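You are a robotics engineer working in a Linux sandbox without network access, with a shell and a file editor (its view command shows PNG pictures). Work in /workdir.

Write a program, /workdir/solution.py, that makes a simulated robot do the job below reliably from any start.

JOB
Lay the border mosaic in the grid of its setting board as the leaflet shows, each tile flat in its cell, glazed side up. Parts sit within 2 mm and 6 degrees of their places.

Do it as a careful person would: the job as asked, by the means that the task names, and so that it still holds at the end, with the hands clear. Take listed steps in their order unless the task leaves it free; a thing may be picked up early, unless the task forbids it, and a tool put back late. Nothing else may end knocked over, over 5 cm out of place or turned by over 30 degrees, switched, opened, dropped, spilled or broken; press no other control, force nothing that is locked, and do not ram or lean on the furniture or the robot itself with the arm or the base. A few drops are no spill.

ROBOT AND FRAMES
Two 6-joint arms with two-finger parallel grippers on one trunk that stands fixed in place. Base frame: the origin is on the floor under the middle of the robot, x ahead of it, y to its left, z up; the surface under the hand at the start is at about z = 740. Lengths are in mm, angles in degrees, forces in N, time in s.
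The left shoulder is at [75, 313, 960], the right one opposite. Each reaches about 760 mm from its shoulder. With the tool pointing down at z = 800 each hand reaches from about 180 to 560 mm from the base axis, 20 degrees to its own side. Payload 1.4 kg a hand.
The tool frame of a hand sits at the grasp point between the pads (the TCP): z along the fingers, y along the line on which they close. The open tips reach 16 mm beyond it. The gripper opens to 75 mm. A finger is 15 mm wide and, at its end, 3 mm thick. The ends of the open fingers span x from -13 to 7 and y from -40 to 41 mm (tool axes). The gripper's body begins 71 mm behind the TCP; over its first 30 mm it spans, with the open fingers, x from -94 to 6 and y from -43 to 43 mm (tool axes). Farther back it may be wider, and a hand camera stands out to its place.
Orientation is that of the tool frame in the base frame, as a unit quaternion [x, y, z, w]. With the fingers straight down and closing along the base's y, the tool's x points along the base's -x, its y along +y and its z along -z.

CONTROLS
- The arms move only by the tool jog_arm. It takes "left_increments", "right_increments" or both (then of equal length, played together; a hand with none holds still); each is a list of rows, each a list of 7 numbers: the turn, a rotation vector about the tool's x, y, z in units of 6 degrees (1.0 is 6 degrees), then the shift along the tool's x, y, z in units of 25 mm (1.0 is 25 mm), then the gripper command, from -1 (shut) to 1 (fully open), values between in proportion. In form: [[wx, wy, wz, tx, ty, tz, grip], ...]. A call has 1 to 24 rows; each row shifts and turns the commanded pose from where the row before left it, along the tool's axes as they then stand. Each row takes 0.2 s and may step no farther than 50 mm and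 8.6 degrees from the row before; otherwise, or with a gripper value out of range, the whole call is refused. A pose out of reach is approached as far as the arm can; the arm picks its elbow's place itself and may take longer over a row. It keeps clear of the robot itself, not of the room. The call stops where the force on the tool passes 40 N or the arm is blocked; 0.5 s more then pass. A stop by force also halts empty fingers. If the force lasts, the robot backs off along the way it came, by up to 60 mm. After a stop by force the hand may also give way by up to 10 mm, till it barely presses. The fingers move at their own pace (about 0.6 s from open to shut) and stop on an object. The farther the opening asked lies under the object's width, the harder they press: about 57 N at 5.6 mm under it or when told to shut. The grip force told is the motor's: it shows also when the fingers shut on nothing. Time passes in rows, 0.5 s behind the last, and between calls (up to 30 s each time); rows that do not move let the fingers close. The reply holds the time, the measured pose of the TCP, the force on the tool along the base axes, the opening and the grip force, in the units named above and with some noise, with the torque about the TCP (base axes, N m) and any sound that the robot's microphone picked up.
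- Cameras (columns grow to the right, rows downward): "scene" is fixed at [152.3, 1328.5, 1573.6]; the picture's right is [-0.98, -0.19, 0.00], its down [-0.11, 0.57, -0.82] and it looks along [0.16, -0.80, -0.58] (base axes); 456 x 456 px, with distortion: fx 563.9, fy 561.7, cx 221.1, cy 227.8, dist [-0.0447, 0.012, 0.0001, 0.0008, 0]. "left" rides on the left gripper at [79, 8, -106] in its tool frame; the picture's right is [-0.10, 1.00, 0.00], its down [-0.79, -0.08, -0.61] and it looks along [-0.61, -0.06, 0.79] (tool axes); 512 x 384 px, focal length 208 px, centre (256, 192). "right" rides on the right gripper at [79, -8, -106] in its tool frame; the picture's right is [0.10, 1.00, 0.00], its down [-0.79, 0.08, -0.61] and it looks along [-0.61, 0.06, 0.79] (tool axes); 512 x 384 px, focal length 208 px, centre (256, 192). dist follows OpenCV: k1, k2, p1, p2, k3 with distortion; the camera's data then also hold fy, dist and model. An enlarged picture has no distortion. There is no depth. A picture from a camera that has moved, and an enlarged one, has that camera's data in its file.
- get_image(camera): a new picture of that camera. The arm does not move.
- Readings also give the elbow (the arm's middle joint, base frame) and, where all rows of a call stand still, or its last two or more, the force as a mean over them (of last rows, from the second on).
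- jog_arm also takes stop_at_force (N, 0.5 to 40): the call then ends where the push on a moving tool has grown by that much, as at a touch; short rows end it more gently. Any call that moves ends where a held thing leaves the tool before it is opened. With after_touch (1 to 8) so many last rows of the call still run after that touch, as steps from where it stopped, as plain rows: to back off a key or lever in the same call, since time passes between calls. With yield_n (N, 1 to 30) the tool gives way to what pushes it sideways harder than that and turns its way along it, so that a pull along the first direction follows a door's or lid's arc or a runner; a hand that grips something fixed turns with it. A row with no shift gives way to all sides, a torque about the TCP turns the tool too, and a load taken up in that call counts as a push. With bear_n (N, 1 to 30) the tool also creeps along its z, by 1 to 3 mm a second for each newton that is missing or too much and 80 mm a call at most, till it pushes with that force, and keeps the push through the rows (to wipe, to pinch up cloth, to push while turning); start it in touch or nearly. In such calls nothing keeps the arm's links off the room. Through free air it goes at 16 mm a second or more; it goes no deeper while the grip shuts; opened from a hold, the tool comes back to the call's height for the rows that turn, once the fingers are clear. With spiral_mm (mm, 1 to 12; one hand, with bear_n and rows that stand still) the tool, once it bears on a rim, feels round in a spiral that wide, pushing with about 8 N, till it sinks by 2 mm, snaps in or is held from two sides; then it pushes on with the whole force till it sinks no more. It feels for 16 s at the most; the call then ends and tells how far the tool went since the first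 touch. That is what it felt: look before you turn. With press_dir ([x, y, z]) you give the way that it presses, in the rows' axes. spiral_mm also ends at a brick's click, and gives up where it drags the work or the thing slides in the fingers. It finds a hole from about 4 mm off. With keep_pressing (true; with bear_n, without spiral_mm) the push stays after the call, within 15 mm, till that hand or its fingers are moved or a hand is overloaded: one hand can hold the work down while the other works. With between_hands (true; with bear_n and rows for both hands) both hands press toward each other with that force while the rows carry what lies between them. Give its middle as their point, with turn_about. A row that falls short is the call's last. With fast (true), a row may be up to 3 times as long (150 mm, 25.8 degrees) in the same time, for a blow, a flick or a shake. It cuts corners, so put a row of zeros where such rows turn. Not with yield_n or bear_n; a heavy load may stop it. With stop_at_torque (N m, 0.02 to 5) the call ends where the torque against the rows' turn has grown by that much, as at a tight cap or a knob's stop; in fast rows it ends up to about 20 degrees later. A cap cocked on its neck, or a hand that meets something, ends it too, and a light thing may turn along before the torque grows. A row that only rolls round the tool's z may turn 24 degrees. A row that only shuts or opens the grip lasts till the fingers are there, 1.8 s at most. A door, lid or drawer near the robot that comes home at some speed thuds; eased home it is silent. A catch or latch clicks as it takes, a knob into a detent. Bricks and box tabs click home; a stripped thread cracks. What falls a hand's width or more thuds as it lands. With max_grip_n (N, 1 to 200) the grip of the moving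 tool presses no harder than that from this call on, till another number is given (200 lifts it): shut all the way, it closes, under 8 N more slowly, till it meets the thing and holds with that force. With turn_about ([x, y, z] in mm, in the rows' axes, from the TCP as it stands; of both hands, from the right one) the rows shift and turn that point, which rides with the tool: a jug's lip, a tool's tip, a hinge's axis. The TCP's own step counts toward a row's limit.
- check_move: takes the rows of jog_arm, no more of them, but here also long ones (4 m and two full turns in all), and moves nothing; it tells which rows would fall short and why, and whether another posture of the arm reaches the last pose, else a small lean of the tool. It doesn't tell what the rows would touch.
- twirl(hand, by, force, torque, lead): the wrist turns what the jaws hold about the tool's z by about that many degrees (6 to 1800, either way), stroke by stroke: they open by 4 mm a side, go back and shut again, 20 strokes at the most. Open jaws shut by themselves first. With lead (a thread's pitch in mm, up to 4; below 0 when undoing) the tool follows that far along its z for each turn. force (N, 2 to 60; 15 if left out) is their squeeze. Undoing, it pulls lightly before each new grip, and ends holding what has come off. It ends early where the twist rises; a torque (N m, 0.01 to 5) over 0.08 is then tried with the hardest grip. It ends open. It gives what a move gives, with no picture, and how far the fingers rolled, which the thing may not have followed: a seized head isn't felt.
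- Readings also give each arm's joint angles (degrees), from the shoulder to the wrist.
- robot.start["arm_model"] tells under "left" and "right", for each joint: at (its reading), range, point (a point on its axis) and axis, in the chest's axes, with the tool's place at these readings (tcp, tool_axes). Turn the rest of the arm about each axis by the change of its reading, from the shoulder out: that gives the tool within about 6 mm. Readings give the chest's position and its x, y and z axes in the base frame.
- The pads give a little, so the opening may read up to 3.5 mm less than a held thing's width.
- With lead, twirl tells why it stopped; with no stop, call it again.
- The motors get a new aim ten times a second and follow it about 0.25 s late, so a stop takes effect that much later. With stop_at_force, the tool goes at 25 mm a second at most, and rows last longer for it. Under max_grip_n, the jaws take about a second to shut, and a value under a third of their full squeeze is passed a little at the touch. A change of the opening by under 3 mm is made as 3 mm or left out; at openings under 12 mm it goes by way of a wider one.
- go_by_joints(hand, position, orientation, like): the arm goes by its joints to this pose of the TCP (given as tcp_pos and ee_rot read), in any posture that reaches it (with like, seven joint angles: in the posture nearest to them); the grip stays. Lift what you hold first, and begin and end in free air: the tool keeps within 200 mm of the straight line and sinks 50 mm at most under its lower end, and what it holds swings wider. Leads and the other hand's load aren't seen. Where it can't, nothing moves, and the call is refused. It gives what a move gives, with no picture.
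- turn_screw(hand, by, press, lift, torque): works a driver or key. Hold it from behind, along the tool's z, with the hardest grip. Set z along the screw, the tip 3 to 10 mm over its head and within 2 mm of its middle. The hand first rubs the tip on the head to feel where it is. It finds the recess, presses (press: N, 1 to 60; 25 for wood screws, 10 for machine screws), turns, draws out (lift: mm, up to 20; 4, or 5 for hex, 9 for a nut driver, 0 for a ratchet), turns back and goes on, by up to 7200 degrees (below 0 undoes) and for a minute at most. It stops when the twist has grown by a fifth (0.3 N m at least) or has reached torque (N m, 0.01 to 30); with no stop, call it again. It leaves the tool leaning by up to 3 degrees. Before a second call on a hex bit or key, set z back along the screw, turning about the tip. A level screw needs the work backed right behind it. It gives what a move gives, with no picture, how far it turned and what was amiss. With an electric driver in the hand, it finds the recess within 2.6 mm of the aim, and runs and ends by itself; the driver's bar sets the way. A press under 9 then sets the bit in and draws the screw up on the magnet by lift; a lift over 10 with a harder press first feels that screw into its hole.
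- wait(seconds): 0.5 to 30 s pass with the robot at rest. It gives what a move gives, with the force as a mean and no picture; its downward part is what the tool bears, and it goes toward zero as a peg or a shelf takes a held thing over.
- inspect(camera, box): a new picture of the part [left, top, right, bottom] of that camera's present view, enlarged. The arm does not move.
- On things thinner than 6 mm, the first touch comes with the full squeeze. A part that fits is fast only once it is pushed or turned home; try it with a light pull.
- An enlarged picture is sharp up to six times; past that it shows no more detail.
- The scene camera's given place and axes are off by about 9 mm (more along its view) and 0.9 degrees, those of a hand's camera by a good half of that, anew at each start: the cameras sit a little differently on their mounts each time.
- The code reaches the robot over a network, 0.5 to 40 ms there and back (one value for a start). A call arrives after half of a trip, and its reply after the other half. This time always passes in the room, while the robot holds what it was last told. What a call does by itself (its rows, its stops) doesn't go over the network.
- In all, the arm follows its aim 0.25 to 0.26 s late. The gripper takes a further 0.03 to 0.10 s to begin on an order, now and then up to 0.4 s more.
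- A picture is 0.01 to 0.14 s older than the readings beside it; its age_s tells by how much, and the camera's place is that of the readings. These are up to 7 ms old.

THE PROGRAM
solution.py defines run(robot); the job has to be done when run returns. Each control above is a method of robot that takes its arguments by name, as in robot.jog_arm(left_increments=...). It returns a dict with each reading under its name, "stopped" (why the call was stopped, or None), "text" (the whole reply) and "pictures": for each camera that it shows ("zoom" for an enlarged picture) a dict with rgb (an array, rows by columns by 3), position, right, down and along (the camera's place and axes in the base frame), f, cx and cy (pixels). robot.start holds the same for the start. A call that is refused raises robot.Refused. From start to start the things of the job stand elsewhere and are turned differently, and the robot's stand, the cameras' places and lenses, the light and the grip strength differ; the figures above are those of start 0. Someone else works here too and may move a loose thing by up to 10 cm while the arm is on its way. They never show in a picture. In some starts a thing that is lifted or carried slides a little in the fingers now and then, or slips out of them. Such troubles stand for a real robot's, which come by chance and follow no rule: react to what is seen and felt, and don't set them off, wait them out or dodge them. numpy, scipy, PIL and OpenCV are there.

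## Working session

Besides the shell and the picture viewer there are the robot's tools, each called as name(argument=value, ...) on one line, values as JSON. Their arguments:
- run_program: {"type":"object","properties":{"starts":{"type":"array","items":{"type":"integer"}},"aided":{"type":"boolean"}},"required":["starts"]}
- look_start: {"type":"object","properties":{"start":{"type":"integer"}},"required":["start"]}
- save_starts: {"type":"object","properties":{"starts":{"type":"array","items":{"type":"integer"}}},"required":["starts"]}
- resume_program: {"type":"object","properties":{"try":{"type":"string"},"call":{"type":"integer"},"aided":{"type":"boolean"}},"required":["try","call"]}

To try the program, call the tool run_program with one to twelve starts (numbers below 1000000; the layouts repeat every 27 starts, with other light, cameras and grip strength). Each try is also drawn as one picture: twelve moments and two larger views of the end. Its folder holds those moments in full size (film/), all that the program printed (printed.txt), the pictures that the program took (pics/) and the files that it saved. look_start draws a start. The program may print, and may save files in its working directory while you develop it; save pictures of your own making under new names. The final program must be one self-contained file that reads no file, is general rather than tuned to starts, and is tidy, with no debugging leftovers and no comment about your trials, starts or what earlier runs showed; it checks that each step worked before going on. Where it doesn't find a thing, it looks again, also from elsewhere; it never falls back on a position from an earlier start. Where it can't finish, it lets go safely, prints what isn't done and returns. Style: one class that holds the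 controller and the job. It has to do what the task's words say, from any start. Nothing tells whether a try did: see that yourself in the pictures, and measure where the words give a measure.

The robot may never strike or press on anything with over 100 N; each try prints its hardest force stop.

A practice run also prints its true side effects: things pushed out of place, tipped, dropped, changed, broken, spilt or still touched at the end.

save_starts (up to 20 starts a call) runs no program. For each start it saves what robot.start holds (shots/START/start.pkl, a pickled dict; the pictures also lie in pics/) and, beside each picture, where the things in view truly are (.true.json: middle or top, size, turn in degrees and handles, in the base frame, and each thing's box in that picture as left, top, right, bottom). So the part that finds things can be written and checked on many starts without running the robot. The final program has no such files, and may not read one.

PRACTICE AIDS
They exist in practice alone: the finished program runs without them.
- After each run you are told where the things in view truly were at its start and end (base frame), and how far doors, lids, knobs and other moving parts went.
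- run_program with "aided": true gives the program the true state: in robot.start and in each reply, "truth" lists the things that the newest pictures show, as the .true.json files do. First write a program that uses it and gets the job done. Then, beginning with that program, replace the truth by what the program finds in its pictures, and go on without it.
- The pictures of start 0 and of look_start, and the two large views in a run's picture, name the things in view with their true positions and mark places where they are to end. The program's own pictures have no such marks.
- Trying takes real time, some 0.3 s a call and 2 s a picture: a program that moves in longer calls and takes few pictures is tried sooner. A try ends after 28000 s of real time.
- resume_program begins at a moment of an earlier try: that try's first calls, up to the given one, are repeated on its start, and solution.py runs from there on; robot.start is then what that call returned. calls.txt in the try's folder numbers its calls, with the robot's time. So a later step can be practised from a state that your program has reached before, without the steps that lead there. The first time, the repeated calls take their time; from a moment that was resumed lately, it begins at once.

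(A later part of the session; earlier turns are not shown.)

```bash
cd /workdir; wc -l src/*.py; cat src/a_geom.py; cat src/b_vision.py
```

```text
   222 src/a_geom.py
   455 src/b_vision.py
   218 src/c_arm.py
  1106 src/d_ctrl.py
  2001 total
"""Lays the border mosaic into the grid of its setting board.

Lengths are in mm and angles in degrees. Poses are 4 x 4 matrices. The frame of a tile sits in the
middle of its underside; that of the board in the middle of its grid, with x along it and z up.
"""
from collections import Counter
from contextlib import suppress
from itertools import groupby, product
from types import SimpleNamespace as Record

import cv2
import numpy as np
from numpy.linalg import inv, norm
from scipy.ndimage import gaussian_filter1d, map_coordinates, maximum_filter1d
from scipy.optimize import least_squares, linprog
from scipy.spatial.transform import Rotation


# ------------------------------------------------------------------------------------ geometry

def pose(rotation=np.eye(3), position=(0, 0, 0)):
    matrix = np.eye(4)
    matrix[:3, :3], matrix[:3, 3] = rotation, np.ravel(position)
    return matrix


def shift(x=0, y=0, z=0):
    return pose(position=(x, y, z))


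def turn(axis, angle):
    c, s = np.cos(np.radians(angle)), np.sin(np.radians(angle))
    i, j = {"x": (1, 2), "y": (2, 0), "z": (0, 1)}[axis]
    matrix = np.eye(4)
    matrix[i, i], matrix[i, j], matrix[j, i], matrix[j, j] = c, -s, s, c
    return matrix


def to_vector(matrix):
    """A pose as its position and rotation vector."""
    return np.r_[matrix[:3, 3], Rotation.from_matrix(matrix[:3, :3]).as_rotvec(degrees=True)]


def from_vector(vector):
    return pose(cv2.Rodrigues(np.radians(vector[3:]))[0], vector[:3])


def apply(matrix, points):
    return np.asarray(points) @ matrix[:3, :3].T + matrix[:3, 3]


def unit(vectors):
    return vectors / (norm(vectors, axis=-1, keepdims=True) + 1e-12)


def heading(vector):
    return np.degrees(np.arctan2(vector[1], vector[0]))


def slope(matrix):
    """The angle between a frame's z and the vertical."""
    return np.degrees(np.arccos(np.clip(matrix[2, 2], -1, 1)))


def level(matrix, z):
    """The frame laid flat at height z."""
    return shift(*matrix[:2, 3], z) @ turn("z", heading(matrix[:, 0]))


def at_height(points, z):
    return np.c_[points, np.full(len(points), z)]


def outward(outline):
    """The outward normals of the sides of a counter-clockwise outline."""
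    along = unit(np.roll(outline, -1, 0) - outline)
    return np.c_[along[:, 1], -along[:, 0]]


def inset(outline, margin):
    after = outward(outline)
    before = np.roll(after, 1, 0)
    return outline - margin * (before + after) / (1 + (before * after).sum(1))[:, None]


def round_about(outline, count):
    """So many points on each side of an outline."""
    return np.linspace(outline, np.roll(outline, 1, 0), count, endpoint=False).reshape(-1, 2)


def prism(outline, bottom, top):
    return np.r_[at_height(outline, bottom), at_height(outline, top)]


def rectangle(length, width):
    return np.array([[-1, -1], [1, -1], [1, 1], [-1, 1]]) * [length / 2, width / 2]


def project(view, points):
    """The pixels of points that are given in the camera's frame."""
    return view.centre + view.f * points[..., :2] / np.maximum(points[..., 2:], 1)


def backproject(view, eye, pixels, z):
    """Where the rays through these pixels meet the height z."""
    rays = at_height((np.reshape(pixels, (-1, 2)) - view.centre) / view.f, 1) @ eye[:3, :3].T
    return eye[:3, 3] + rays * ((z - eye[2, 3]) / np.minimum(rays[:, 2], -1e-3))[:, None]


def sample(channel, pixels):
    return map_coordinates(channel, [pixels[..., 1] - 0.5, pixels[..., 0] - 0.5], order=1, mode="nearest")


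def in_picture(view, pixels, margin):
    return ((pixels > margin) & (pixels < np.array(view.rgb.shape[1::-1]) - margin)).all(-1)


# ------------------------------------------------------------------------------------ the mosaic

JOINT, RIB_WIDTH, RIB_CREST, RIB_HEIGHT, BOARD_THICKNESS = 3.0, 2.0, 0.7, 4.0, 22.0
GRID, BOARD = (282.0, 97.0), (322.0, 137.0)
BISCUIT, INLAY = 2.5, 0.5  # the height of a tile's unglazed foot, and the size of a lozenge's inlay
SETTLING = 0.8  # the floor of the cells lies so far under the board's frame


def make_shape(name, colour, rings, outline, turns):
    """A tile as it lies on one of its faces: rings round its body, and the outline that it covers."""
    return Record(name=name, colour=colour, rings=rings, outline=outline, turns=turns, stripe=None,
                  height=rings[..., 2].max(), radius=norm(outline, axis=1).max(), foot=at_height(outline, 0),
                  rim=at_height(round_about(outline, 6), 0))


def turned_over(kind, side, angle):
    """A tile rolled over one of its sides by 90 or 180 degrees; from the pose tipped it falls a quarter turn back."""
    rings = apply(turn("x", -angle) @ turn("z", 90 - heading(outward(kind.outline)[side])), kind.rings)
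    low, high = rings.min((0, 1)), rings.max((0, 1))
    if angle == 90:
        rings = rings - np.r_[(low + high)[:2] / 2, low[2]]
        shape = make_shape(kind.name + " on its side", kind.colour, rings, rectangle(*(high - low)[:2]), (0,))
        shape.stripe = np.linspace(*(rings[0] + rings[1])[np.argsort(rings[0, :, 2])[-2:]] / 2, 24)[2:-2]
    else:
        rings = rings - [0, 0, low[2]]
        shape = make_shape(kind.name + " upside down", "yellow", rings, rings[0, ::-1, :2], kind.turns)
    roll = turn("x", heading([shape.height / 2, -shape.outline[:, 1].min()]) + 11)
    shape.upright, shape.tipped = kind, shift(z=-apply(roll, rings)[..., 2].min()) @ roll
    return shape


def tile_kind(name, colour, cell, side, height=11.0, bevel=0.8, turns=(0, 180)):
    """A kind of tile, from the middle lines of the ribs round its cell and a side on which it can stand."""
    cell = np.array(cell, float)
    outline = inset(cell, JOINT / 2)
    moments = cv2.moments(outline.astype(np.float32))
    middle = np.array([moments["m10"], moments["m01"]]) / moments["m00"]
    outline = outline - middle
    rings = np.array([at_height(inset(outline, margin), z) for margin, z in
                      ((0, 0), (0, BISCUIT), (0, height - bevel), (0.3 * bevel, height - 0.3 * bevel),
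                       (bevel, height))])
    kind = make_shape(name, colour, rings, outline, turns)
    kind.cell, kind.middle, kind.upright = cell - middle, middle, kind
    kind.shapes = [kind, turned_over(kind, side, 90), turned_over(kind, side, 180)]
    return kind


LOZENGE = tile_kind("lozenge", "black", [(24, 0), (0, 33.5), (-24, 0), (0, -33.5)], 0)
WHITE = tile_kind("white corner", "white", [(24, 0), (0, -33.5), (38, -33.5), (38, 0)], 2, turns=(0,))
YELLOW = tile_kind("yellow corner", "yellow", [(24, 0), (38, 0), (38, 33.5), (0, 33.5)], 1, turns=(0,))
WIDE = tile_kind("wide bar", "blue", rectangle(27, 67), 1)
NARROW = tile_kind("narrow bar", "grey", rectangle(19, 67), 1)
PENCIL = tile_kind("pencil", "black", rectangle(141, 15), 0, height=14.0, bevel=4.0)

# The leaflet's steps in their order: the kind of tile, and x, y and turn of each of its cells.
STEPS = [(LOZENGE, [(-76, 0, 0), (65, 0, 0)]),
         (WHITE, list(product((-76, 65), [0], (0, 180)))),
         (YELLOW, list(product((-76, 65), [0], (0, 180)))),
         (WIDE, [(-127.5, 0, 0), (13.5, 0, 0)]),
         (NARROW, [(-28.5, 0, 0), (-9.5, 0, 0), (112.5, 0, 0), (131.5, 0, 0)]),
         (PENCIL, list(product((-70.5, 70.5), (-41, 41), [0])))]
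KINDS = [kind for kind, _ in STEPS]


def make_cells():
    return [Record(kind=kind, pose=shift(x, y) @ turn("z", angle) @ shift(*kind.middle), tile=None,
                   seated=False, handled=False, rubs=0) for kind, places in STEPS for x, y, angle in places]


def nearest_turn(kind, place, tile):
    """Of the poses in which a tile covers the same place, the one nearest to the pose tile."""
    return min((place @ turn("z", angle) for angle in kind.turns),
               key=lambda option: norm(to_vector(inv(tile) @ option)[3:]))


def perches(kind):
    """The poses, in its cell's frame, in which a tile lies with one of its sides on a rib."""
    for normal in outward(kind.outline):
        depths, facing = kind.outline @ normal, turn("z", heading(normal))
        tilt = turn("y", -np.degrees(np.arcsin(RIB_HEIGHT / np.ptp(depths))))
        yield facing @ shift(depths.min() + 2.5, 0, -SETTLING) @ tilt @ shift(-depths.min()) @ inv(facing)


def rib_samples():
    """Points on the middle lines of the ribs, away from crossings, and the ribs' directions."""
    points, directions = [], []
    for cell in make_cells():
        corners = apply(cell.pose, at_height(cell.kind.cell, RIB_HEIGHT / 4))
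        for a, b in zip(corners, np.roll(corners, -1, 0)):
            for distance in np.arange(0, norm(b - a), 0.5):
                points.append(a + unit(b - a) * distance)
                directions.append(unit(b - a))
    points, directions = np.array(points), np.array(directions)
    free, kept = np.ones(len(points), bool), []
    for i in range(len(points)):
        if free[i]:
            distance = norm(points - points[i], axis=1)
            if (abs(directions[distance < 4] @ directions[i]) > 0.99).all():
                kept.append(i)
                free &= distance > 2.4
    return points[kept], directions[kept]


RIB_POINTS, RIB_DIRECTIONS = rib_samples()


# ------------------------------------------------------------------------------------ fitting

def hidden_by(kind, tile, eye, points):
    """Which points lie behind or in a tile, seen from the point eye."""
    local = inv(tile)
    eye, rays = apply(local, eye), apply(local, points) - apply(local, eye)
    sides = outward(kind.outline)
    normals = np.r_[at_height(sides, 0), [[0, 0, 1], [0, 0, -1]]]
    limits = np.r_[(sides * kind.outline).sum(1), kind.height, 0]
    speed = rays @ normals.T + 1e-12
    when = (limits - normals @ eye) / speed
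    enter, leave = np.where(speed < 0, when, 0).max(1), np.where(speed > 0, when, 1).min(1)
    return enter < np.minimum(leave, 1)


def across(view, seen, points, directions):
    """For points on lines of a thing: pixels, the lines' directions and normals, pixels per mm."""
    local = apply(seen, points)
    pixels = project(view, local)
    along = unit(project(view, apply(seen, points + 0.1 * directions)) - pixels)
    return pixels, along, along[:, ::-1] * [-1, 1], view.f / np.maximum(local[:, 2], 1)


def pixel_jacobian(view, seen, points, normals):
    """How far the points' pixels go along the normals as the thing moves in its own frame."""
    local = apply(seen, points)
    pull = np.c_[normals, -(normals * local[:, :2]).sum(1) / local[:, 2]] * view.f / local[:, 2:] @ seen[:3, :3]
    return np.c_[pull, np.radians(np.cross(points, pull))]


def adjust(view, seen, points, normals, targets, noise, prior, spread):
    """Moves a thing's pose in the camera till its points lie on the lines found; also gives the misses in pixels."""
    stiffness = np.diag(1 / np.square(spread))
    for _ in range(4):
        miss = targets - (project(view, apply(seen, points)) * normals).sum(1)
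        jacobian = pixel_jacobian(view, seen, points, normals)
        weight = 1 / noise ** 2 / (1 + (miss / noise) ** 2) ** 2
        pull = jacobian.T @ (miss * weight) + stiffness @ to_vector(inv(seen) @ prior)
        seen = seen @ from_vector(np.linalg.solve(jacobian.T @ (jacobian * weight[:, None]) + stiffness, pull))
    return seen, miss


def orange(view):
    return (view.rgb[..., 0] - view.rgb[..., 1]) / (view.rgb[..., 0] + 25) > 0.15


def rib_middles(profile, offsets):
    """In profiles across ribs: the offsets of their middles, and which profiles show one."""
    redness = profile[0] - profile[1]
    floor = np.percentile(redness, 15, axis=1, keepdims=True)
    peak = redness.max(1, keepdims=True) - floor
    mass = np.clip((redness - floor) / (peak + 1e-3) - 0.25, 0, 0.4)
    return (mass * offsets).sum(1) / (mass.sum(1) + 1e-9), (peak[:, 0] > 15) & (mass[:, 0] + mass[:, -1] == 0)


def brinks(profile, offsets):
    """In profiles out of the faces of tiles: the offsets at which they darken most, and which profiles do so."""
    fall = -gaussian_filter1d(profile[1] + profile[2], 1.0, axis=1, order=1, mode="nearest")
    mass = np.maximum(fall - 0.7 * fall.max(1, keepdims=True), 0)
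    mass *= abs(np.arange(fall.shape[1]) - fall.argmax(1)[:, None]) < 4
    return (mass * offsets).sum(1) / (mass.sum(1) + 1e-9), (fall.max(1) > 3) & (mass[:, 0] + mass[:, -1] == 0)


def fit_board(view, seen, spread, reaches, visible=slice(None), pivot=(0, 0, 0), rims=np.zeros((2, 0, 3))):
    """Refines the board's pose in the camera on its ribs and the rims of laid tiles, searching ever less far."""
    points, directions = RIB_POINTS[visible], RIB_DIRECTIONS[visible]
    sight = inv(seen)[:3, 3] - points
    steepness = sight[:, 2] / (abs(np.cross(directions, sight)[:, 2]) + 1e-6)
    middle = np.maximum(RIB_HEIGHT / 2 - (RIB_WIDTH - RIB_CREST) / 4 * steepness, RIB_HEIGHT / 4)
    points, directions = np.r_[np.c_[points[:, :2], middle], rims[0]] - pivot, np.r_[directions, rims[1]]
    is_rib = np.arange(len(points)) < len(middle)
    prior = seen = seen @ shift(*pivot)
    for reach in reaches:
        pixels, along, normals, scale = across(view, seen, points, directions)
        offsets = np.linspace(-1, 1, 41) * ((reach + 1.0 + is_rib) * scale + 1.5)[:, None]
        line = pixels[:, None] + offsets[..., None] * normals[:, None]
        profile = [sum(sample(view.rgb[..., c], line + (k * scale[:, None] * along)[:, None])
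                       for k in (-0.7, 0, 0.7)) / 3 for c in range(3)]
        places, good = np.where(is_rib, rib_middles(profile, offsets), brinks(profile, offsets))
        shown = in_picture(view, pixels, 6)
        good = shown & (good > 0)
        if good.sum() < 8:
            return None
        targets, noise = (pixels * normals).sum(1) + places, (0.25 * reach + 0.15 * ~is_rib) * scale + 0.1
        seen, miss = adjust(view, seen, points[good], normals[good], targets[good], noise[good], prior, spread)
    matched = (abs(miss) < 0.25 * scale[good] + 0.15).sum()
    return Record(pose=seen @ shift(*-np.array(pivot)), matched=matched, share=matched / shown.sum())


def search_ribs(view, seen, reach):
    """The board's pose in the camera, from a guess that may be off by reach."""
    distance = cv2.distanceTransform((~orange(view)).astype(np.uint8), cv2.DIST_L2, 3)
    steps = np.arange(-reach, reach + 1, 2.0)
    moves = at_height(np.array(list(product(steps, steps))), 0)
    guesses = []
    for angle, z in product((-4, -2, 0, 2, 4), (-reach / 2, 0, reach / 2)):
        turned = seen @ turn("z", angle) @ shift(z=z)
        local = apply(turned, RIB_POINTS[::4] + moves[:, None])
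        pixels = project(view, local)
        near = np.maximum(1 - sample(distance, pixels) * local[..., 2] / view.f / 3, 0)
        scores = (near * in_picture(view, pixels, 0)).sum(1)
        guesses.append((scores.max(), turned @ shift(*moves[scores.argmax()])))
    guesses.sort(key=lambda guess: -guess[0])
< truncated lines 333-412 >
...s each piece of an edge: offsets in pixels and strengths."""
    _, _, normals, scale = across(view, seen, points, directions)
    spread = np.linspace(-0.85, 0.85, 7)[:, None, None] * halves[:, None] * directions
    offsets = np.arange(-1, 1, 0.5 / (reach * scale.max() + 3)) * (reach * scale.max() + 3)
    line = project(view, apply(seen, points + spread))[:, :, None] + offsets[:, None] * normals[:, None]
    profile = np.stack([sample(view.rgb[..., c], line).mean(0) for c in range(3)], -1)
    step = 2 * gaussian_filter1d(profile, 1.6, axis=1, order=1, mode="nearest")
    step = np.sqrt((step ** 2).mean(-1) + 4 * step.var(-1))
    before, middle, after = step[:, :-2], step[:, 1:-1], step[:, 2:]
    peaks = np.where((middle > before) & (middle >= after), middle, 0)
    places = offsets[1:-1] + 0.25 * (before - after) / np.minimum(before - 2 * middle + after, -1e-6)
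    halo = peaks < 0.3 * maximum_filter1d(peaks, 15, axis=1)
    peaks = np.where(halo, 0, peaks)
    best = np.argsort(-peaks, axis=1)[:, :8]
    peaks = np.take_along_axis(peaks, best, 1)
    return np.take_along_axis(places, best, 1), peaks ** 2 / (peaks ** 2 + 9)


def visible_edges(view, kind, tile, neighbours, floor):
    """The pieces of a tile's edges above the floor that a view shows, in the tile's frame."""
    seen = inv(view.eye) @ tile
    points, directions, halves = tile_edges(kind, view, seen)
    pixels, places = project(view, apply(seen, points)), apply(tile, points)
    usable = in_picture(view, pixels, 8) & (sample(view.blocked, pixels) == 0) & (places[:, 2] > floor)
    for other, place in neighbours:
        usable &= ~hidden_by(other, place, view.eye[:3, 3], places)
    return points[usable], directions[usable], halves[usable]


def edge_evidence(view, frame, edges, spread):
    """For edges that are given in a frame: how they move with it in a view, and the steps in colour near them."""
    if not len(edges[0]):
        return None
    seen = inv(view.eye) @ frame
    _, _, normals, scale = across(view, seen, *edges[:2])
    jacobian = pixel_jacobian(view, seen, edges[0], normals)
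    reach = 0.6 + 2.2 * (norm(jacobian @ spread.T, axis=1) / scale).max()
    return jacobian, scale, *edge_candidates(view, seen, *edges, reach)


def likely_errors(tile, frame, sizes):
    """Shifts along and turns about the axes of a frame, as rows in the tile's own frame."""
    return np.diag(sizes) @ np.kron(np.eye(2), frame[:3, :3].T @ tile[:3, :3])


def errors_in_view(view, tile, aside, depth, tilt):
    """How a tile's pose may be off when it stems from matching its outline in this view."""
    ray = apply(inv(tile), view.eye[:3, 3])
    return np.r_[np.diag([aside, aside, 0.3, tilt, tilt, 2.5]), [[*(depth * ray / ray[2]), 0, 0, 0]]]


def fit_edges(views, edges_of, prior, spread):
    """A thing's pose from the edges that it shows in some views; the rows of spread are the prior's errors."""
    tile, random, stiffness = prior, np.random.default_rng(0), inv(spread.T @ spread)
    for share, starts in ((1.0, 200), (0.4, 60), (0.1, 10), (0.0, 1)):
        evidence = [edge_evidence(view, tile, edges_of(view, tile), share * spread) for view in views]
        evidence = list(filter(None, evidence))
        if sum(len(part[0]) for part in evidence) < 8:
            return Record(pose=prior, score=0)
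        jacobian, scale, places, strength = map(np.concatenate, zip(*evidence))
        home = to_vector(inv(tile) @ prior)
        trials = random.normal(size=(starts, len(spread))) @ spread * share * np.linspace(0, 1.2, starts)[:, None]
        for blur in np.geomspace(0.14 + 0.5 * share, 0.12, 8):
            noise = np.hypot(blur * scale, 0.3)
            miss = places - (trials @ jacobian.T)[..., None]
            match = strength * np.exp(-0.5 * (miss / noise[:, None]) ** 2)
            weight = match / (match.sum(2, keepdims=True) + 0.25) / noise[:, None] ** 2
            system = np.einsum("sn,ni,nj->sij", weight.sum(2), jacobian, jacobian, optimize=True) + stiffness
            pull = (weight * miss).sum(2) @ jacobian + (home - trials) @ stiffness
            trials = trials + np.linalg.solve(system, pull[..., None])[..., 0]
        support = match.max(2).sum(1)
        best = (support - 0.5 * ((trials - home) @ stiffness * (trials - home)).sum(1)).argmax()
        tile = tile @ from_vector(trials[best])
    return Record(pose=tile, score=support[best] / len(scale))


def fit_tile(views, kind, prior, spread, reach, neighbours=(), floor=-np.inf):
    """A tile's pose; as a pencil looks the same all along, it is also slid within reach till its ends show best."""
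    def edges_of(view, tile):
        return visible_edges(view, kind, tile, neighbours, floor)

    def support(slide):
        total, tile = -abs(slide) / reach - 1.5 * (abs(slide) > 1), fit.pose @ shift(slide)
        evidence = (edge_evidence(view, tile, edges_of(view, tile), np.zeros((1, 6))) for view in views)
        for jacobian, scale, places, strength in filter(None, evidence):
            match = (strength * np.exp(-0.5 * (places / (0.5 * scale[:, None])) ** 2)).max(1)
            total += (match - 0.3) @ (abs(jacobian[:, 0]) > 0.2 * scale)
        return total

    fit = fit_edges(views, edges_of, prior, spread)
    slide = max(range(-reach, reach + 1), key=support) if kind.upright is PENCIL else 0
    if abs(slide) > 1:
        fit = fit_edges(views, edges_of, fit.pose @ shift(slide), spread)
    fit.slid = abs(slide) > 1
    return fit


def fit_mosaic(view, frame, tiles, others, floor):
    """Where a frame among some laid tiles is by the edges of them all; others may hide them."""
    parts = []
    for kind, place in tiles:
        hiding = [other for other in tiles + others if other[1] is not place]
        points, directions, halves = visible_edges(view, kind, place, hiding, floor)
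        offset = inv(frame) @ place
        parts.append((apply(offset, points), directions @ offset[:3, :3].T, halves))
    edges = list(map(np.concatenate, zip(*parts)))
    fit = fit_edges([view], lambda *_: edges, frame, np.diag([0.8, 0.8, 0.8, 0.3, 0.3, 0.3]))
    fit.count = len(edges[0])
    return fit


# ------------------------------------------------------------------------------------ colours

# For each surface, against the table round it: log(G/R), log(G/B), and the range of log(G).
SURFACES = {"table": (0, 0, -0.45, 0.4), "board": (-0.09, -0.10, -0.45, 0.05), "rib": (-0.6, 0.35, -1.0, 0.0),
            "white": (-0.08, -0.11, 0.15, 0.9), "yellow": (-0.18, 0.15, -0.1, 0.6), "blue": (0.07, -0.29, -0.3, 0.4),
            "grey": (-0.03, -0.145, -0.4, 0.1), "black": (-0.07, -0.13, -3.0, -0.55)}
# The usual log(G) of the upper faces by which the light on the board is gauged.
GAUGES = {"board": -0.12, "white": 0.39, "yellow": 0.28, "blue": 0.09, "grey": -0.09}


def log_colours(rgb, blur):
    red, green, blue = np.log(cv2.GaussianBlur(rgb, (0, 0), blur) + 4).transpose(2, 0, 1)
    return np.dstack([green - red, green - blue, green])


def table_colour(rgb, blocked):
    """The table's colour in a camera: a set step greener than the grey of the fingers."""
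    colours = log_colours(rgb, 1.5)
    guess = np.median(colours[blocked > 0], axis=0) + [0.09, 0.10, 0]
    for _ in range(3):
        alike = (norm(colours[..., :2] - guess[:2], axis=2) < 0.04) & (blocked == 0)
        guess = np.median(colours[alike], axis=0) if alike.sum() > 2000 else guess
    return guess


def local_level(view, brightness, ground):
    """The brightness of the ground round each pixel."""
    usual = np.median(brightness[ground]) if ground.any() else 0
    lit = np.dstack([ground * (brightness - usual), ground]).astype(np.float32)
    small = cv2.resize(lit, None, fx=0.125, fy=0.125, interpolation=cv2.INTER_AREA)
    light, weight = cv2.resize(cv2.GaussianBlur(small, (0, 0), view.f / 80), ground.shape[::-1]).transpose(2, 0, 1)
    return usual + light / (weight + 0.01)


def classify(view, board, faces):
    """A mask for each kind of surface; on the board, the light is gauged by the faces that are known to be there."""
    colours = log_colours(view.rgb, 0.7 * np.sqrt(view.f / 208)) - view.arm.table_colour.astype(np.float32)
    misfits = {name: (colours[..., 0] - a) ** 2 + (colours[..., 1] - b) ** 2 for name, (a, b, _, _) in SURFACES.items()}
    brightness, shown = colours[..., 2], view.blocked == 0
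    on_table = local_level(view, brightness, (misfits["table"] < 0.04 ** 2) & shown & ~board)
    lighting = brightness - sum(GAUGES[name] * face for name, face in faces.items())
    ground = shown & np.any([face & (misfits[name] < 0.05 ** 2) for name, face in faces.items()], axis=0)
    if ground.any():
        ground &= abs(lighting - np.median(lighting[ground])) < 0.15
    for _ in range(3 if ground.any() else 1):
        light = brightness - np.where(board & ground.any(), local_level(view, lighting, ground), on_table)
        nearest = np.argmin([misfits[name] + ((light - np.clip(light, *surface[2:])) / 3) ** 2
                             for name, surface in SURFACES.items()], axis=0)
        masks = {name: (nearest == i) & shown for i, name in enumerate(SURFACES)}
        ground = np.any([face & masks[name] for name, face in faces.items()], axis=0)
    return masks


def silhouette(view, points):
    """The pixels that the hull of some points covers."""
    mask = np.zeros(view.rgb.shape[:2], np.uint8)
    local = apply(inv(view.eye), points)
    if (local[:, 2] > 10).sum() > 2:
        cv2.fillConvexPoly(mask, cv2.convexHull(np.int32(project(view, local[local[:, 2] > 10]))), 1)
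    return mask > 0


def cover(view, kind, tile, margin):
    """The pixels that a tile with a margin covers."""
    return silhouette(view, apply(tile, prism(inset(kind.outline, -margin), 0, kind.height)))


def colour_share(view, masks, kind, tile):
    """How much of what a picture shows of a tile's upper face has the colour that it should have."""
    top = kind.rings[-1] if kind.stripe is None else kind.rings.reshape(-1, 3)
    face = silhouette(view, apply(tile, top)) & (view.blocked == 0)
    return masks[kind.colour][face].mean() if face.any() else 1


def stripe_merit(view, masks, kind, tile):
    """How far the unglazed stripe that a tile on its side has to show speaks for or against it."""
    if kind.stripe is None:
        return 0
    pixels = project(view, apply(inv(view.eye) @ tile, kind.stripe))
    return 0.2 * sample(masks["yellow"].astype(float), pixels).mean() - 0.12


def from_above(view, image, origin, size, step):
    """An image as seen from straight above, on a raster that starts at the frame origin."""
    lens = np.array([[view.f, 0, view.centre[0] - 0.5], [0, view.f, view.centre[1] - 0.5], [0, 0, 1]])
    warp = lens @ (inv(view.eye) @ origin)[:3, [0, 1, 3]] * [step, step, 1]
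    flat = cv2.warpPerspective(image.astype(np.float32), warp, size, flags=cv2.INTER_LINEAR | cv2.WARP_INVERSE_MAP)
    return flat * (warp[2, 0] * np.arange(size[0]) + warp[2, 1] * np.arange(size[1])[:, None] + warp[2, 2] > 0)


def match_tile(view, evidence, colour, kind, near, reach):
    """The flat pose within reach of the point near in which a tile best fits the evidence.

    That is 1 where a pixel shows a thing, -1 where it shows the ground, and 0 where it tells nothing.
    """
    step = 1.5
    half = int((kind.radius + 18) / step)
    middle = half + int(reach / step)
    origin, size = shift(*near) @ shift(-middle * step, -middle * step, kind.height), (2 * middle + 1,) * 2
    evidence, colour = (from_above(view, image, origin, size, step) for image in (evidence, colour))
    eye = view.eye[:3, 3] - near

    def stamp(points):
        image = np.zeros((2 * half + 1,) * 2, np.uint8)
        hull = cv2.convexHull(np.int32((points / step + half) * 16))
        return cv2.fillConvexPoly(image, hull, 1, shift=4).astype(np.float32)

    best = Record(score=-2)
    for angle in np.arange(0, 360 / len(kind.turns), 150 / kind.radius):
        body = apply(turn("z", angle), kind.rings[1:] if kind.stripe is None else kind.rings).reshape(-1, 3)
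        whole = stamp((eye + (body - eye) * (kind.height - eye[2]) / (body[:, 2:] - eye[2]))[:, :2])
        top = inset(kind.outline, 1.5 + (kind is PENCIL)) @ turn("z", -angle)[:2, :2]
        face = stamp(top) if kind.stripe is None else cv2.erode(whole, np.ones((3, 3)))
        ring = cv2.dilate(whole, np.ones((7, 7))) - whole
        scores = cv2.matchTemplate(evidence, face / face.sum() - ring / ring.sum(), cv2.TM_CCORR) / 2
        row, column = np.unravel_index(scores.argmax(), scores.shape)
        if scores.max() > best.score:
            place = apply(origin, [(column + half) * step, (row + half) * step, -kind.height])
            share = (colour[row:row + 2 * half + 1, column:column + 2 * half + 1] * face).sum() / face.sum()
            best = Record(kind=kind, score=scores.max(), pose=shift(*place) @ turn("z", angle), colour=share)
    return best


def overlap(first, second):
    """The area that two tiles share, seen from above."""
    outlines = [apply(tile.pose, tile.kind.foot)[:, :2].astype(np.float32) for tile in (first, second)]
    return cv2.intersectConvexConvex(*outlines)[0]


def find_tiles(view, masks, ignored, z):
    """The tiles that lie flat on the table at height z and show nearly whole in a picture."""
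    things = ~masks["table"] & (view.blocked == 0) & ~ignored
    evidence = things.astype(np.float32) - masks["table"]
    count, labels = cv2.connectedComponents(things.astype(np.uint8))
    found = []
    for label in np.flatnonzero(np.bincount(labels.ravel(), minlength=count)[1:] > 20) + 1:
        rows, columns = np.nonzero(labels == label)
        points = backproject(view, view.eye, np.c_[columns, rows] + 0.5, z + 8)
        middle = np.r_[points[:, :2].mean(0), z]
        distance, extent = norm(middle - view.eye[:3, 3]), norm(points - middle, axis=1).max()
        if distance > 1.9 * (view.eye[2, 3] - z) or not 15 < extent < 150:
            continue
        for kind in KINDS:
            if extent > 0.6 * kind.radius and masks[kind.colour][rows, columns].mean() > 0.1:
                tile = match_tile(view, evidence, masks[kind.colour], kind, middle, max(extent - kind.radius, 0) + 12)
                shown = share_in_view(view, tile)
                tile.range = distance * (1 if shown == 1 else 2)
                if tile.score > 0.72 and tile.colour > 0.25 and shown > 0.7:
                    found.append(tile)
    kept = []
    for tile in sorted(found, key=lambda tile: -tile.score - 0.3 * tile.colour):
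        if all(overlap(tile, other) < 100 for other in kept):
            kept.append(tile)
    return kept


def share_in_view(view, tile):
    """How much of the rim of a tile a picture shows."""
    rim = at_height(round_about(inset(tile.kind.outline, -4), 4), 6)
    pixels = project(view, apply(inv(view.eye) @ tile.pose, rim))
    return (in_picture(view, pixels, 1) & (sample(view.blocked, pixels) == 0)).mean()
```

```bash
cd /workdir; sed -n 105,195p src/b_vision.py; cat src/c_arm.py
```

```text
    fits = [fit_board(view, guess, [10, 10, 10, 3, 3, 3], (4, 4, 3, 3, 2, 1.5, 1, 1)) for _, guess in guesses[:3]]
    return max(filter(None, fits), key=lambda fit: fit.matched, default=None)


def grid_pixels(view):
    """The pixels of the largest orange thing in a picture."""
    mask = orange(view)
    count, labels = cv2.connectedComponents(cv2.dilate(mask.astype(np.uint8), np.ones((5, 5))))
    rows, columns = np.nonzero(mask & (labels == np.bincount(labels[mask], minlength=count).argmax()))
    return np.c_[columns, rows] + 0.5


def find_grid(view, eye, z):
    """The board's pose in a camera that sees all four corners of the grid."""
    pixels = grid_pixels(view)
    if len(pixels) < 200:
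        return None
    points = backproject(view, eye, pixels, z)[:, :2]
    _, size, angle = cv2.minAreaRect(points.astype(np.float32))
    lens = np.array([[view.f, 0, view.centre[0]], [0, view.f, view.centre[1]], [0, 0, 1]])
    fits = []
    for flip in (0, 180):
        local = points @ turn("z", angle + flip + 90 * (size[1] > size[0]))[:2, :2]
        corners = pixels[(local @ rectangle(2, 2).T).argmax(0)]
        model = at_height(rectangle(*GRID), RIB_HEIGHT / 2)
        _, rotation, position = cv2.solvePnP(model, corners, lens, None, flags=cv2.SOLVEPNP_SQPNP)
        fits.append(search_ribs(view, pose(cv2.Rodrigues(rotation)[0], position), 6))
    best = max(filter(None, fits), key=lambda fit: fit.matched, default=None)
    return best if best and best.matched > 0.7 * len(RIB_POINTS) else None


def finger_apex(view, near, radius):
    """The pixel of the end of the dark finger that reaches up to within radius of the pixel near."""
    brightness = cv2.GaussianBlur(view.rgb.max(2), (0, 0), 0.8)
    height, width = brightness.shape
    left, right = np.clip([near[0] - radius, near[0] + radius], 0, width).astype(int)
    top, bottom = np.clip([near[1] - radius, near[1] + 2 * radius], 0, height).astype(int)
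    patch = brightness[top:bottom, left:right]
    limit = (np.percentile(patch[-10:], 5) + np.median(patch[:len(patch) // 3])) / 2
    count, labels = cv2.connectedComponents((patch < limit).astype(np.uint8))
    finger = labels == 1 + np.bincount(labels[-1], minlength=count + 1)[1:].argmax()
    rows, columns = np.nonzero(finger)
    if len(rows) < 100 or rows.min() == 0:
        return None
    end = rows < rows.min() + 0.008 * view.f
    return np.array([left + columns[end].mean(), top + rows[end].mean()]) + 0.5


def tile_edges(kind, view, seen):
    """Middles, directions and half lengths of short pieces of the edges that a camera sees of a tile."""
    eye, rings, edges = inv(seen)[:3, 3], kind.rings, []
    rise = np.diff(rings, axis=0)
    facing = (unit(np.cross(np.roll(rings[1:], -1, 1) - rings[1:], rise)) * unit(eye - rings[1:])).sum(2)
    for i, j in zip(range(4), (1, 2, 3, 0)):
        pixels, _, normals, _ = across(view, seen, rings[:, [i, j]].mean(1), unit(rings[:, j] - rings[:, i]))
        faces = np.r_[(rings[0, 0] - eye) @ rise[0, 0], facing[:, i], (eye - rings[-1, 0]) @ rise[0, 0]] > 0
        places = []
        for ring, place, shown in zip(rings, pixels @ normals[0], faces[:-1] | faces[1:]):
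            if shown and all(abs(place - other) > 2.5 for other in places):
                places.append(place)
                edges.append((ring[i], ring[j]))
        if max(facing[0, i], facing[0, j]) > 0.1:
            edges.append((rings[0, j], rings[2, j]))
        if kind is LOZENGE:
            edges.append(tuple(at_height(kind.outline[[i, j]] * INLAY, kind.height)))
    return short_pieces(edges)


def short_pieces(edges):
    pieces = []
    for a, b in edges:
        count = int(np.ceil(norm(b - a) / 5))
        half = (norm(b - a) - 1) / count / 2
        pieces += [(*(a + unit(b - a) * (0.5 + (2 * k + 1) * half)), *unit(b - a), half) for k in range(count)]
    pieces = np.reshape(pieces, (-1, 7))
    return pieces[:, :3], pieces[:, 3:6], pieces[:, 6]


def edge_candidates(view, seen, points, directions, halves, reach):
    """The strongest steps in colour across each piece of an edge: offsets in pixels and strengths."""
    _, _, normals, scale = across(view, seen, points, directions)
    spread = np.linspace(-0.85, 0.85, 7)[:, None, None] * halves[:, None] * directions
    offsets = np.arange(-1, 1, 0.5 / (reach * scale.max() + 3)) * (reach * scale.max() + 3)
    line = project(view, apply(seen, points + spread))[:, :, None] + offsets[:, None] * normals[:, None]
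    profile = np.stack([sample(view.rgb[..., c], line).mean(0) for c in range(3)], -1)
    step = 2 * gaussian_filter1d(profile, 1.6, axis=1, order=1, mode="nearest")
    step = np.sqrt((step ** 2).mean(-1) + 4 * step.var(-1))
    before, middle, after = step[:, :-2], step[:, 1:-1], step[:, 2:]
    peaks = np.where((middle > before) & (middle >= after), middle, 0)
    places = offsets[1:-1] + 0.25 * (before - after) / np.minimum(before - 2 * middle + after, -1e-6)
    halo = peaks < 0.3 * maximum_filter1d(peaks, 15, axis=1)

# ------------------------------------------------------------------------------------ the arm

DOWN = pose(np.diag([-1.0, 1.0, -1.0]))
FINGER_REACH, FULL_OPENING = 16.0, 75.0

# The plate under the shoulders, which overhangs the table.
TRUNK_FROM, TRUNK_TO = np.array([0, -430, 805]), np.array([165, 430, 862])
TRUNK_POINTS = np.array(list(product(*(np.linspace(*span) for span in zip(TRUNK_FROM, TRUNK_TO, (9, 44, 2))))))

# How far an arm's readings are off, as a rule and beyond that: its joints, its camera's mount, the trunk's tilt.
USUAL_ERRORS = np.array([0, 0.8, 0, 0, 0, 0] + [0, 0, 0, 0, 0, 0] + [0, -1.0])
ERROR_SIZES = np.array([1, 1, 1, 3, 3, 3] + [4, 4, 4, 0.4, 0.4, 0.4] + [0.4, 0.5])


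def in_trunk(points):
    return ((points > TRUNK_FROM) & (points < TRUNK_TO)).all(-1)


def read_pose(reply, side):
    return pose(Rotation.from_quat(reply[side + "_ee_rot"]).as_matrix(), reply[side + "_tcp_pos"])


def camera_pose(picture):
    axes = np.array([picture["right"], picture["down"], picture["along"]]).T
    return pose(Rotation.from_matrix(axes).as_matrix(), picture["position"])


def make_arm(start, side):
    """An arm with its links, as complex numbers (radius, height) at pitch zero, and its state.

    Its joints here are: bearing, shoulder, elbow, wrist pitch, wrist yaw and roll.
    """
    model, used = start["arm_model"][side], [0, 1, 3, 4, 5, 6]
    at, limits = np.array(model["at"])[used], np.array(model["range"])[used]
    points = np.array(model["point"])[used] + start["chest position"]
    axes = np.array(model["axis"])[used]
    tool = pose(Rotation.from_matrix(np.transpose(model["tool_axes"])).as_matrix(),
                np.add(model["tcp"], start["chest position"]))
    wrist = points[4] + axes[4] * ((points[5] - points[4]) @ axes[4])
    chain = apply(turn("z", -at[0] * axes[0, 2]), np.array([*points[1:4], wrist]) - points[0]) @ [1, 0, 1j]
    limits[0], limits[4] = np.sort(limits[0] * axes[0, 2]), limits[4] - 90
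    read = read_pose(start, side)
    return Record(side=side, base=points[0], shoulder=chain[0], limits=limits, wrist=apply(inv(tool), wrist),
                  links=np.diff(chain) * np.exp(1j * np.radians(np.cumsum(at[1:4]))),
                  mount=inv(read) @ camera_pose(start["pictures"][side]), errors=USUAL_ERRORS,
                  read=read, opening=FULL_OPENING, width=start[side + "_width"], load=None, swaying=False,
                  push=0, finger_marks=[])


def forward(arm, joints):
    pitch = np.cumsum(joints[1:4])
    wrist = arm.shoulder + (arm.links * np.exp(-1j * np.radians(pitch))).sum()
    return (shift(*arm.base) @ turn("z", joints[0]) @ shift(wrist.real, 0, wrist.imag) @ turn("y", pitch[2] - 180)
            @ turn("x", joints[4]) @ turn("z", joints[5]) @ DOWN @ shift(*-arm.wrist))


def inverse(arm, tool):
    """The joints for a pose of the tool; the elbow is straight where the pose is too far."""
    offset = apply(tool, arm.wrist) - arm.base
    bearing = heading(offset)
    r = turn("z", -bearing) @ tool @ DOWN
    pitch = 180 + np.degrees(np.arctan2(r[0, 2], r[2, 2]))
    yaw, roll = np.degrees([np.arcsin(np.clip(-r[1, 2], -1, 1)), np.arctan2(r[1, 0], r[1, 1])])
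    upper, fore, hand = arm.links
    span = norm(offset[:2]) + 1j * offset[2] - arm.shoulder - hand * np.exp(-1j * np.radians(pitch))
    bend = np.arccos(np.clip((abs(span) ** 2 - abs(upper) ** 2 - abs(fore) ** 2) / (2 * abs(upper * fore)), -1, 1))
    elbow = bend + np.angle(fore / upper)
    shoulder, elbow = np.degrees([np.angle((upper + fore * np.exp(-1j * elbow)) / span), elbow])
    return np.array([bearing, shoulder, elbow, pitch - shoulder - elbow, yaw, roll])


def trunk_tilt(arm):
    return shift(*arm.base) @ from_vector([0, 0, 0, *arm.errors[12:], 0]) @ shift(*-arm.base)


def true_tool(arm, read=None):
    """Where the tool truly is when the motors read this pose."""
    return trunk_tilt(arm) @ forward(arm, inverse(arm, arm.read if read is None else read) + arm.errors[:6])


def true_mount(arm):
    return arm.mount @ from_vector(arm.errors[6:12])


def motor_joints(arm, tool):
    return inverse(arm, inv(trunk_tilt(arm)) @ tool) - arm.errors[:6]


def joint_room(arm, tool):
    """How far the joint nearest to its limit is from it; the arm is never quite stretched."""
    joints = motor_joints(arm, tool)
    return min((joints - arm.limits[:, 0]).min(), (arm.limits[:, 1] - joints).min(), joints[2] - 30)


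def within_limits(arm, read):
    """The pose at the same place, turned as far as it takes to keep the wrist's joints off their limits."""
    for _ in range(4):
        joints = inverse(arm, read)
        wrist = np.clip(joints, arm.limits[:, 0] + 1.5, arm.limits[:, 1] - 1.5)[3:]
        if (wrist == joints[3:]).all():
            break
        read = pose(forward(arm, np.r_[joints[:3], wrist])[:3, :3], read[:3, 3])
    return read


def steps_through(arm, goals, stride, swing):
    """Steps in the tool's frame that take it through these poses, on arcs round the arm's foot."""
    def polar(tool):
        offset = tool[:3, 3] - arm.base
        return np.array([norm(offset[:2]), heading(offset), offset[2]])

    steps, start = [], arm.read
    for goal in goals:
        goal = within_limits(arm, forward(arm, motor_joints(arm, goal)))
        joints, places = [inverse(arm, start), inverse(arm, goal)], [polar(start), polar(goal)]
        count, excess = 0, 2
        while excess > 1 and count < 200:
            count = max(count + 1, int(count * excess))
            path = [pose(forward(arm, q)[:3, :3], arm.base + apply(turn("z", bearing), [r, 0, z]))
                    for q, (r, bearing, z) in zip(np.linspace(*joints, count + 1), np.linspace(*places, count + 1))]
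            path[1:-1] = [within_limits(arm, read) for read in path[1:-1]]
            leg = [inv(a) @ b for a, b in zip(path, path[1:])]
            excess = max(max(norm(v[:3]) / stride, norm(v[3:]) / swing) for v in map(to_vector, leg))
        steps += leg
        start = goal
    return steps


def rows_for(arm, steps):
    """Steps of the tool as the robot's controls take them."""
    grip = float(np.clip(2 * arm.opening / FULL_OPENING - 1, -1, 1))
    return {arm.side + "_increments": [[*(v[3:] / 6).tolist(), *(v[:3] / 25).tolist(), grip]
                                       for v in map(to_vector, steps)]}


def hand_pose(tip, yaw, lean=0):
    """The tool with the middle of its fingertips at tip, leaning the way its camera looks."""
    return shift(*tip) @ turn("z", yaw) @ turn("y", -lean) @ DOWN @ shift(z=-FINGER_REACH)


def tip_of(tool):
    return apply(tool, [0, 0, FINGER_REACH])


# A finger in slices: z, x from and to, and its thickness, in the tool's frame.
FINGER = np.array([[16, -6, 5, 3], [13, -9.5, 6, 3.5], [-4, -26, 6.5, 7.5], [-30, -50, 7, 19], [-55, -75, 7, 35]])


def finger_corners(opening, side):
    return np.array([[(x, side * (opening / 2 + y), z) for x, y in ((a, 0), (b, 0), (b, thick), (a, thick))]
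                     for z, a, b, thick in FINGER])


def gripper_mask(view, margin):
    """The pixels that the hand's own gripper covers."""
    body = np.array(list(product((-94, 12), (-60, 60), (-53, -85))))
    fingers = [finger_corners(view.width, side) for side in (-1, 1)]
    mask = np.zeros(view.rgb.shape[:2], np.uint8)
    for part in [body] + [finger[i:i + 2].reshape(-1, 3) for finger in fingers for i in range(len(FINGER) - 1)]:
        grown = (part[:, None] + margin * np.r_[np.eye(3), -np.eye(3)]).reshape(-1, 3)
        cv2.fillConvexPoly(mask, cv2.convexHull(np.int32(project(view, apply(inv(true_mount(view.arm)), grown)))), 1)
    return mask


def gripper_points(opening):
    """Points all over the fingers, the gripper's body, the wrist, the camera and its line of sight."""
    heights = np.array([16, 13, 10, 7, 4, 0, -6, -14, -30, -55])
    slices = np.array([np.interp(-heights, -FINGER[:, 0], column) for column in FINGER.T]).T
    fingers = [(x, side * (opening / 2 + y), z) for z, a, b, thick in slices
               for x, side, y in product(np.linspace(a, b, 5), (-1, 1), (0, thick))]
    return np.array([*fingers, *product((-94, -44, 6), (-45, 0, 45), (-71, -101)),
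                     *product((-125, 0), (-45, 45), (-150, -260)), *product((65, 105), (-25, 25), (-95, -135)),
                     *np.linspace((66, 0, -86), (26, 0, -25), 4)])


def make_grasps(kind):
    """The ways to hold a tile between two parallel sides, the best ones first."""
    grasps = []
    for i, normal in enumerate(outward(kind.outline)):
        near, far = (np.roll(kind.outline, -k, 0)[:2] for k in (i, i + 2))
        depths, along = kind.rings[..., :2] @ normal, normal[::-1] * [1, -1]
        width = np.ptp(depths)
        if min((abs(depths - end) < 0.1).sum() for end in (depths.min(), depths.max())) < 4 or width > 65:
            continue
        middle = np.median(np.r_[near, far] @ along) * along + (depths.max() - width / 2) * normal
        slides = (0, 20, -20, 40, -40) if kind.upright is PENCIL else (0,)
        if abs(middle @ along) > 1:
            slides = np.sign(middle @ along) * np.array([0, 3, 6])
        opening = min(width + 16, FULL_OPENING)
        hand = dict(width=width, opening=opening, opened=np.r_[gripper_points(opening), gripper_points(width + 4)],
                    loosened=np.r_[gripper_points(width + 6), gripper_points(width - 1)])
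        heights = (3.5, 6.5 if kind is kind.upright else kind.height - 5.5)
        for height, lean, slide in product(heights, (0, 10, -10, 20, -20, 30, -30, 40, -40), slides):
            if slide and height > 4 and kind.upright is not PENCIL:
                continue
            tool = hand_pose([*middle + slide * along, 0], heading(along), lean) @ shift(1.5 - lean / 10)
            tool = shift(z=height - apply(tool, finger_corners(width, 1)[0])[:, 2].min()) @ tool
            cost = height + abs(lean) / 5 + abs(slide) / 10
            grasps.append(Record(pose=tool, lean=lean, height=height, cost=cost, **hand))
    return sorted(grasps, key=lambda grasp: grasp.cost)


GRASPS = {shape.name: make_grasps(shape) for kind in KINDS for shape in kind.shapes}


def outside(outline, frame, points):
    """How far points lie outside an outline that is given in a frame, seen from above."""
    sides = outward(outline)
    return (apply(inv(level(frame, 0)), points)[..., :2] @ sides.T - (sides * outline).sum(1)).max(-1)


def overhang(kind, tile):
    """How far a tile, whose pose is given in its cell's frame, is beyond its place at the worst side."""
    moved = apply(tile, kind.rings[0])[:, :2] - kind.outline
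    sides = outward(kind.outline)
    return max((moved * sides).sum(1).max(), (np.roll(moved, -1, 0) * sides).sum(1).max())
```

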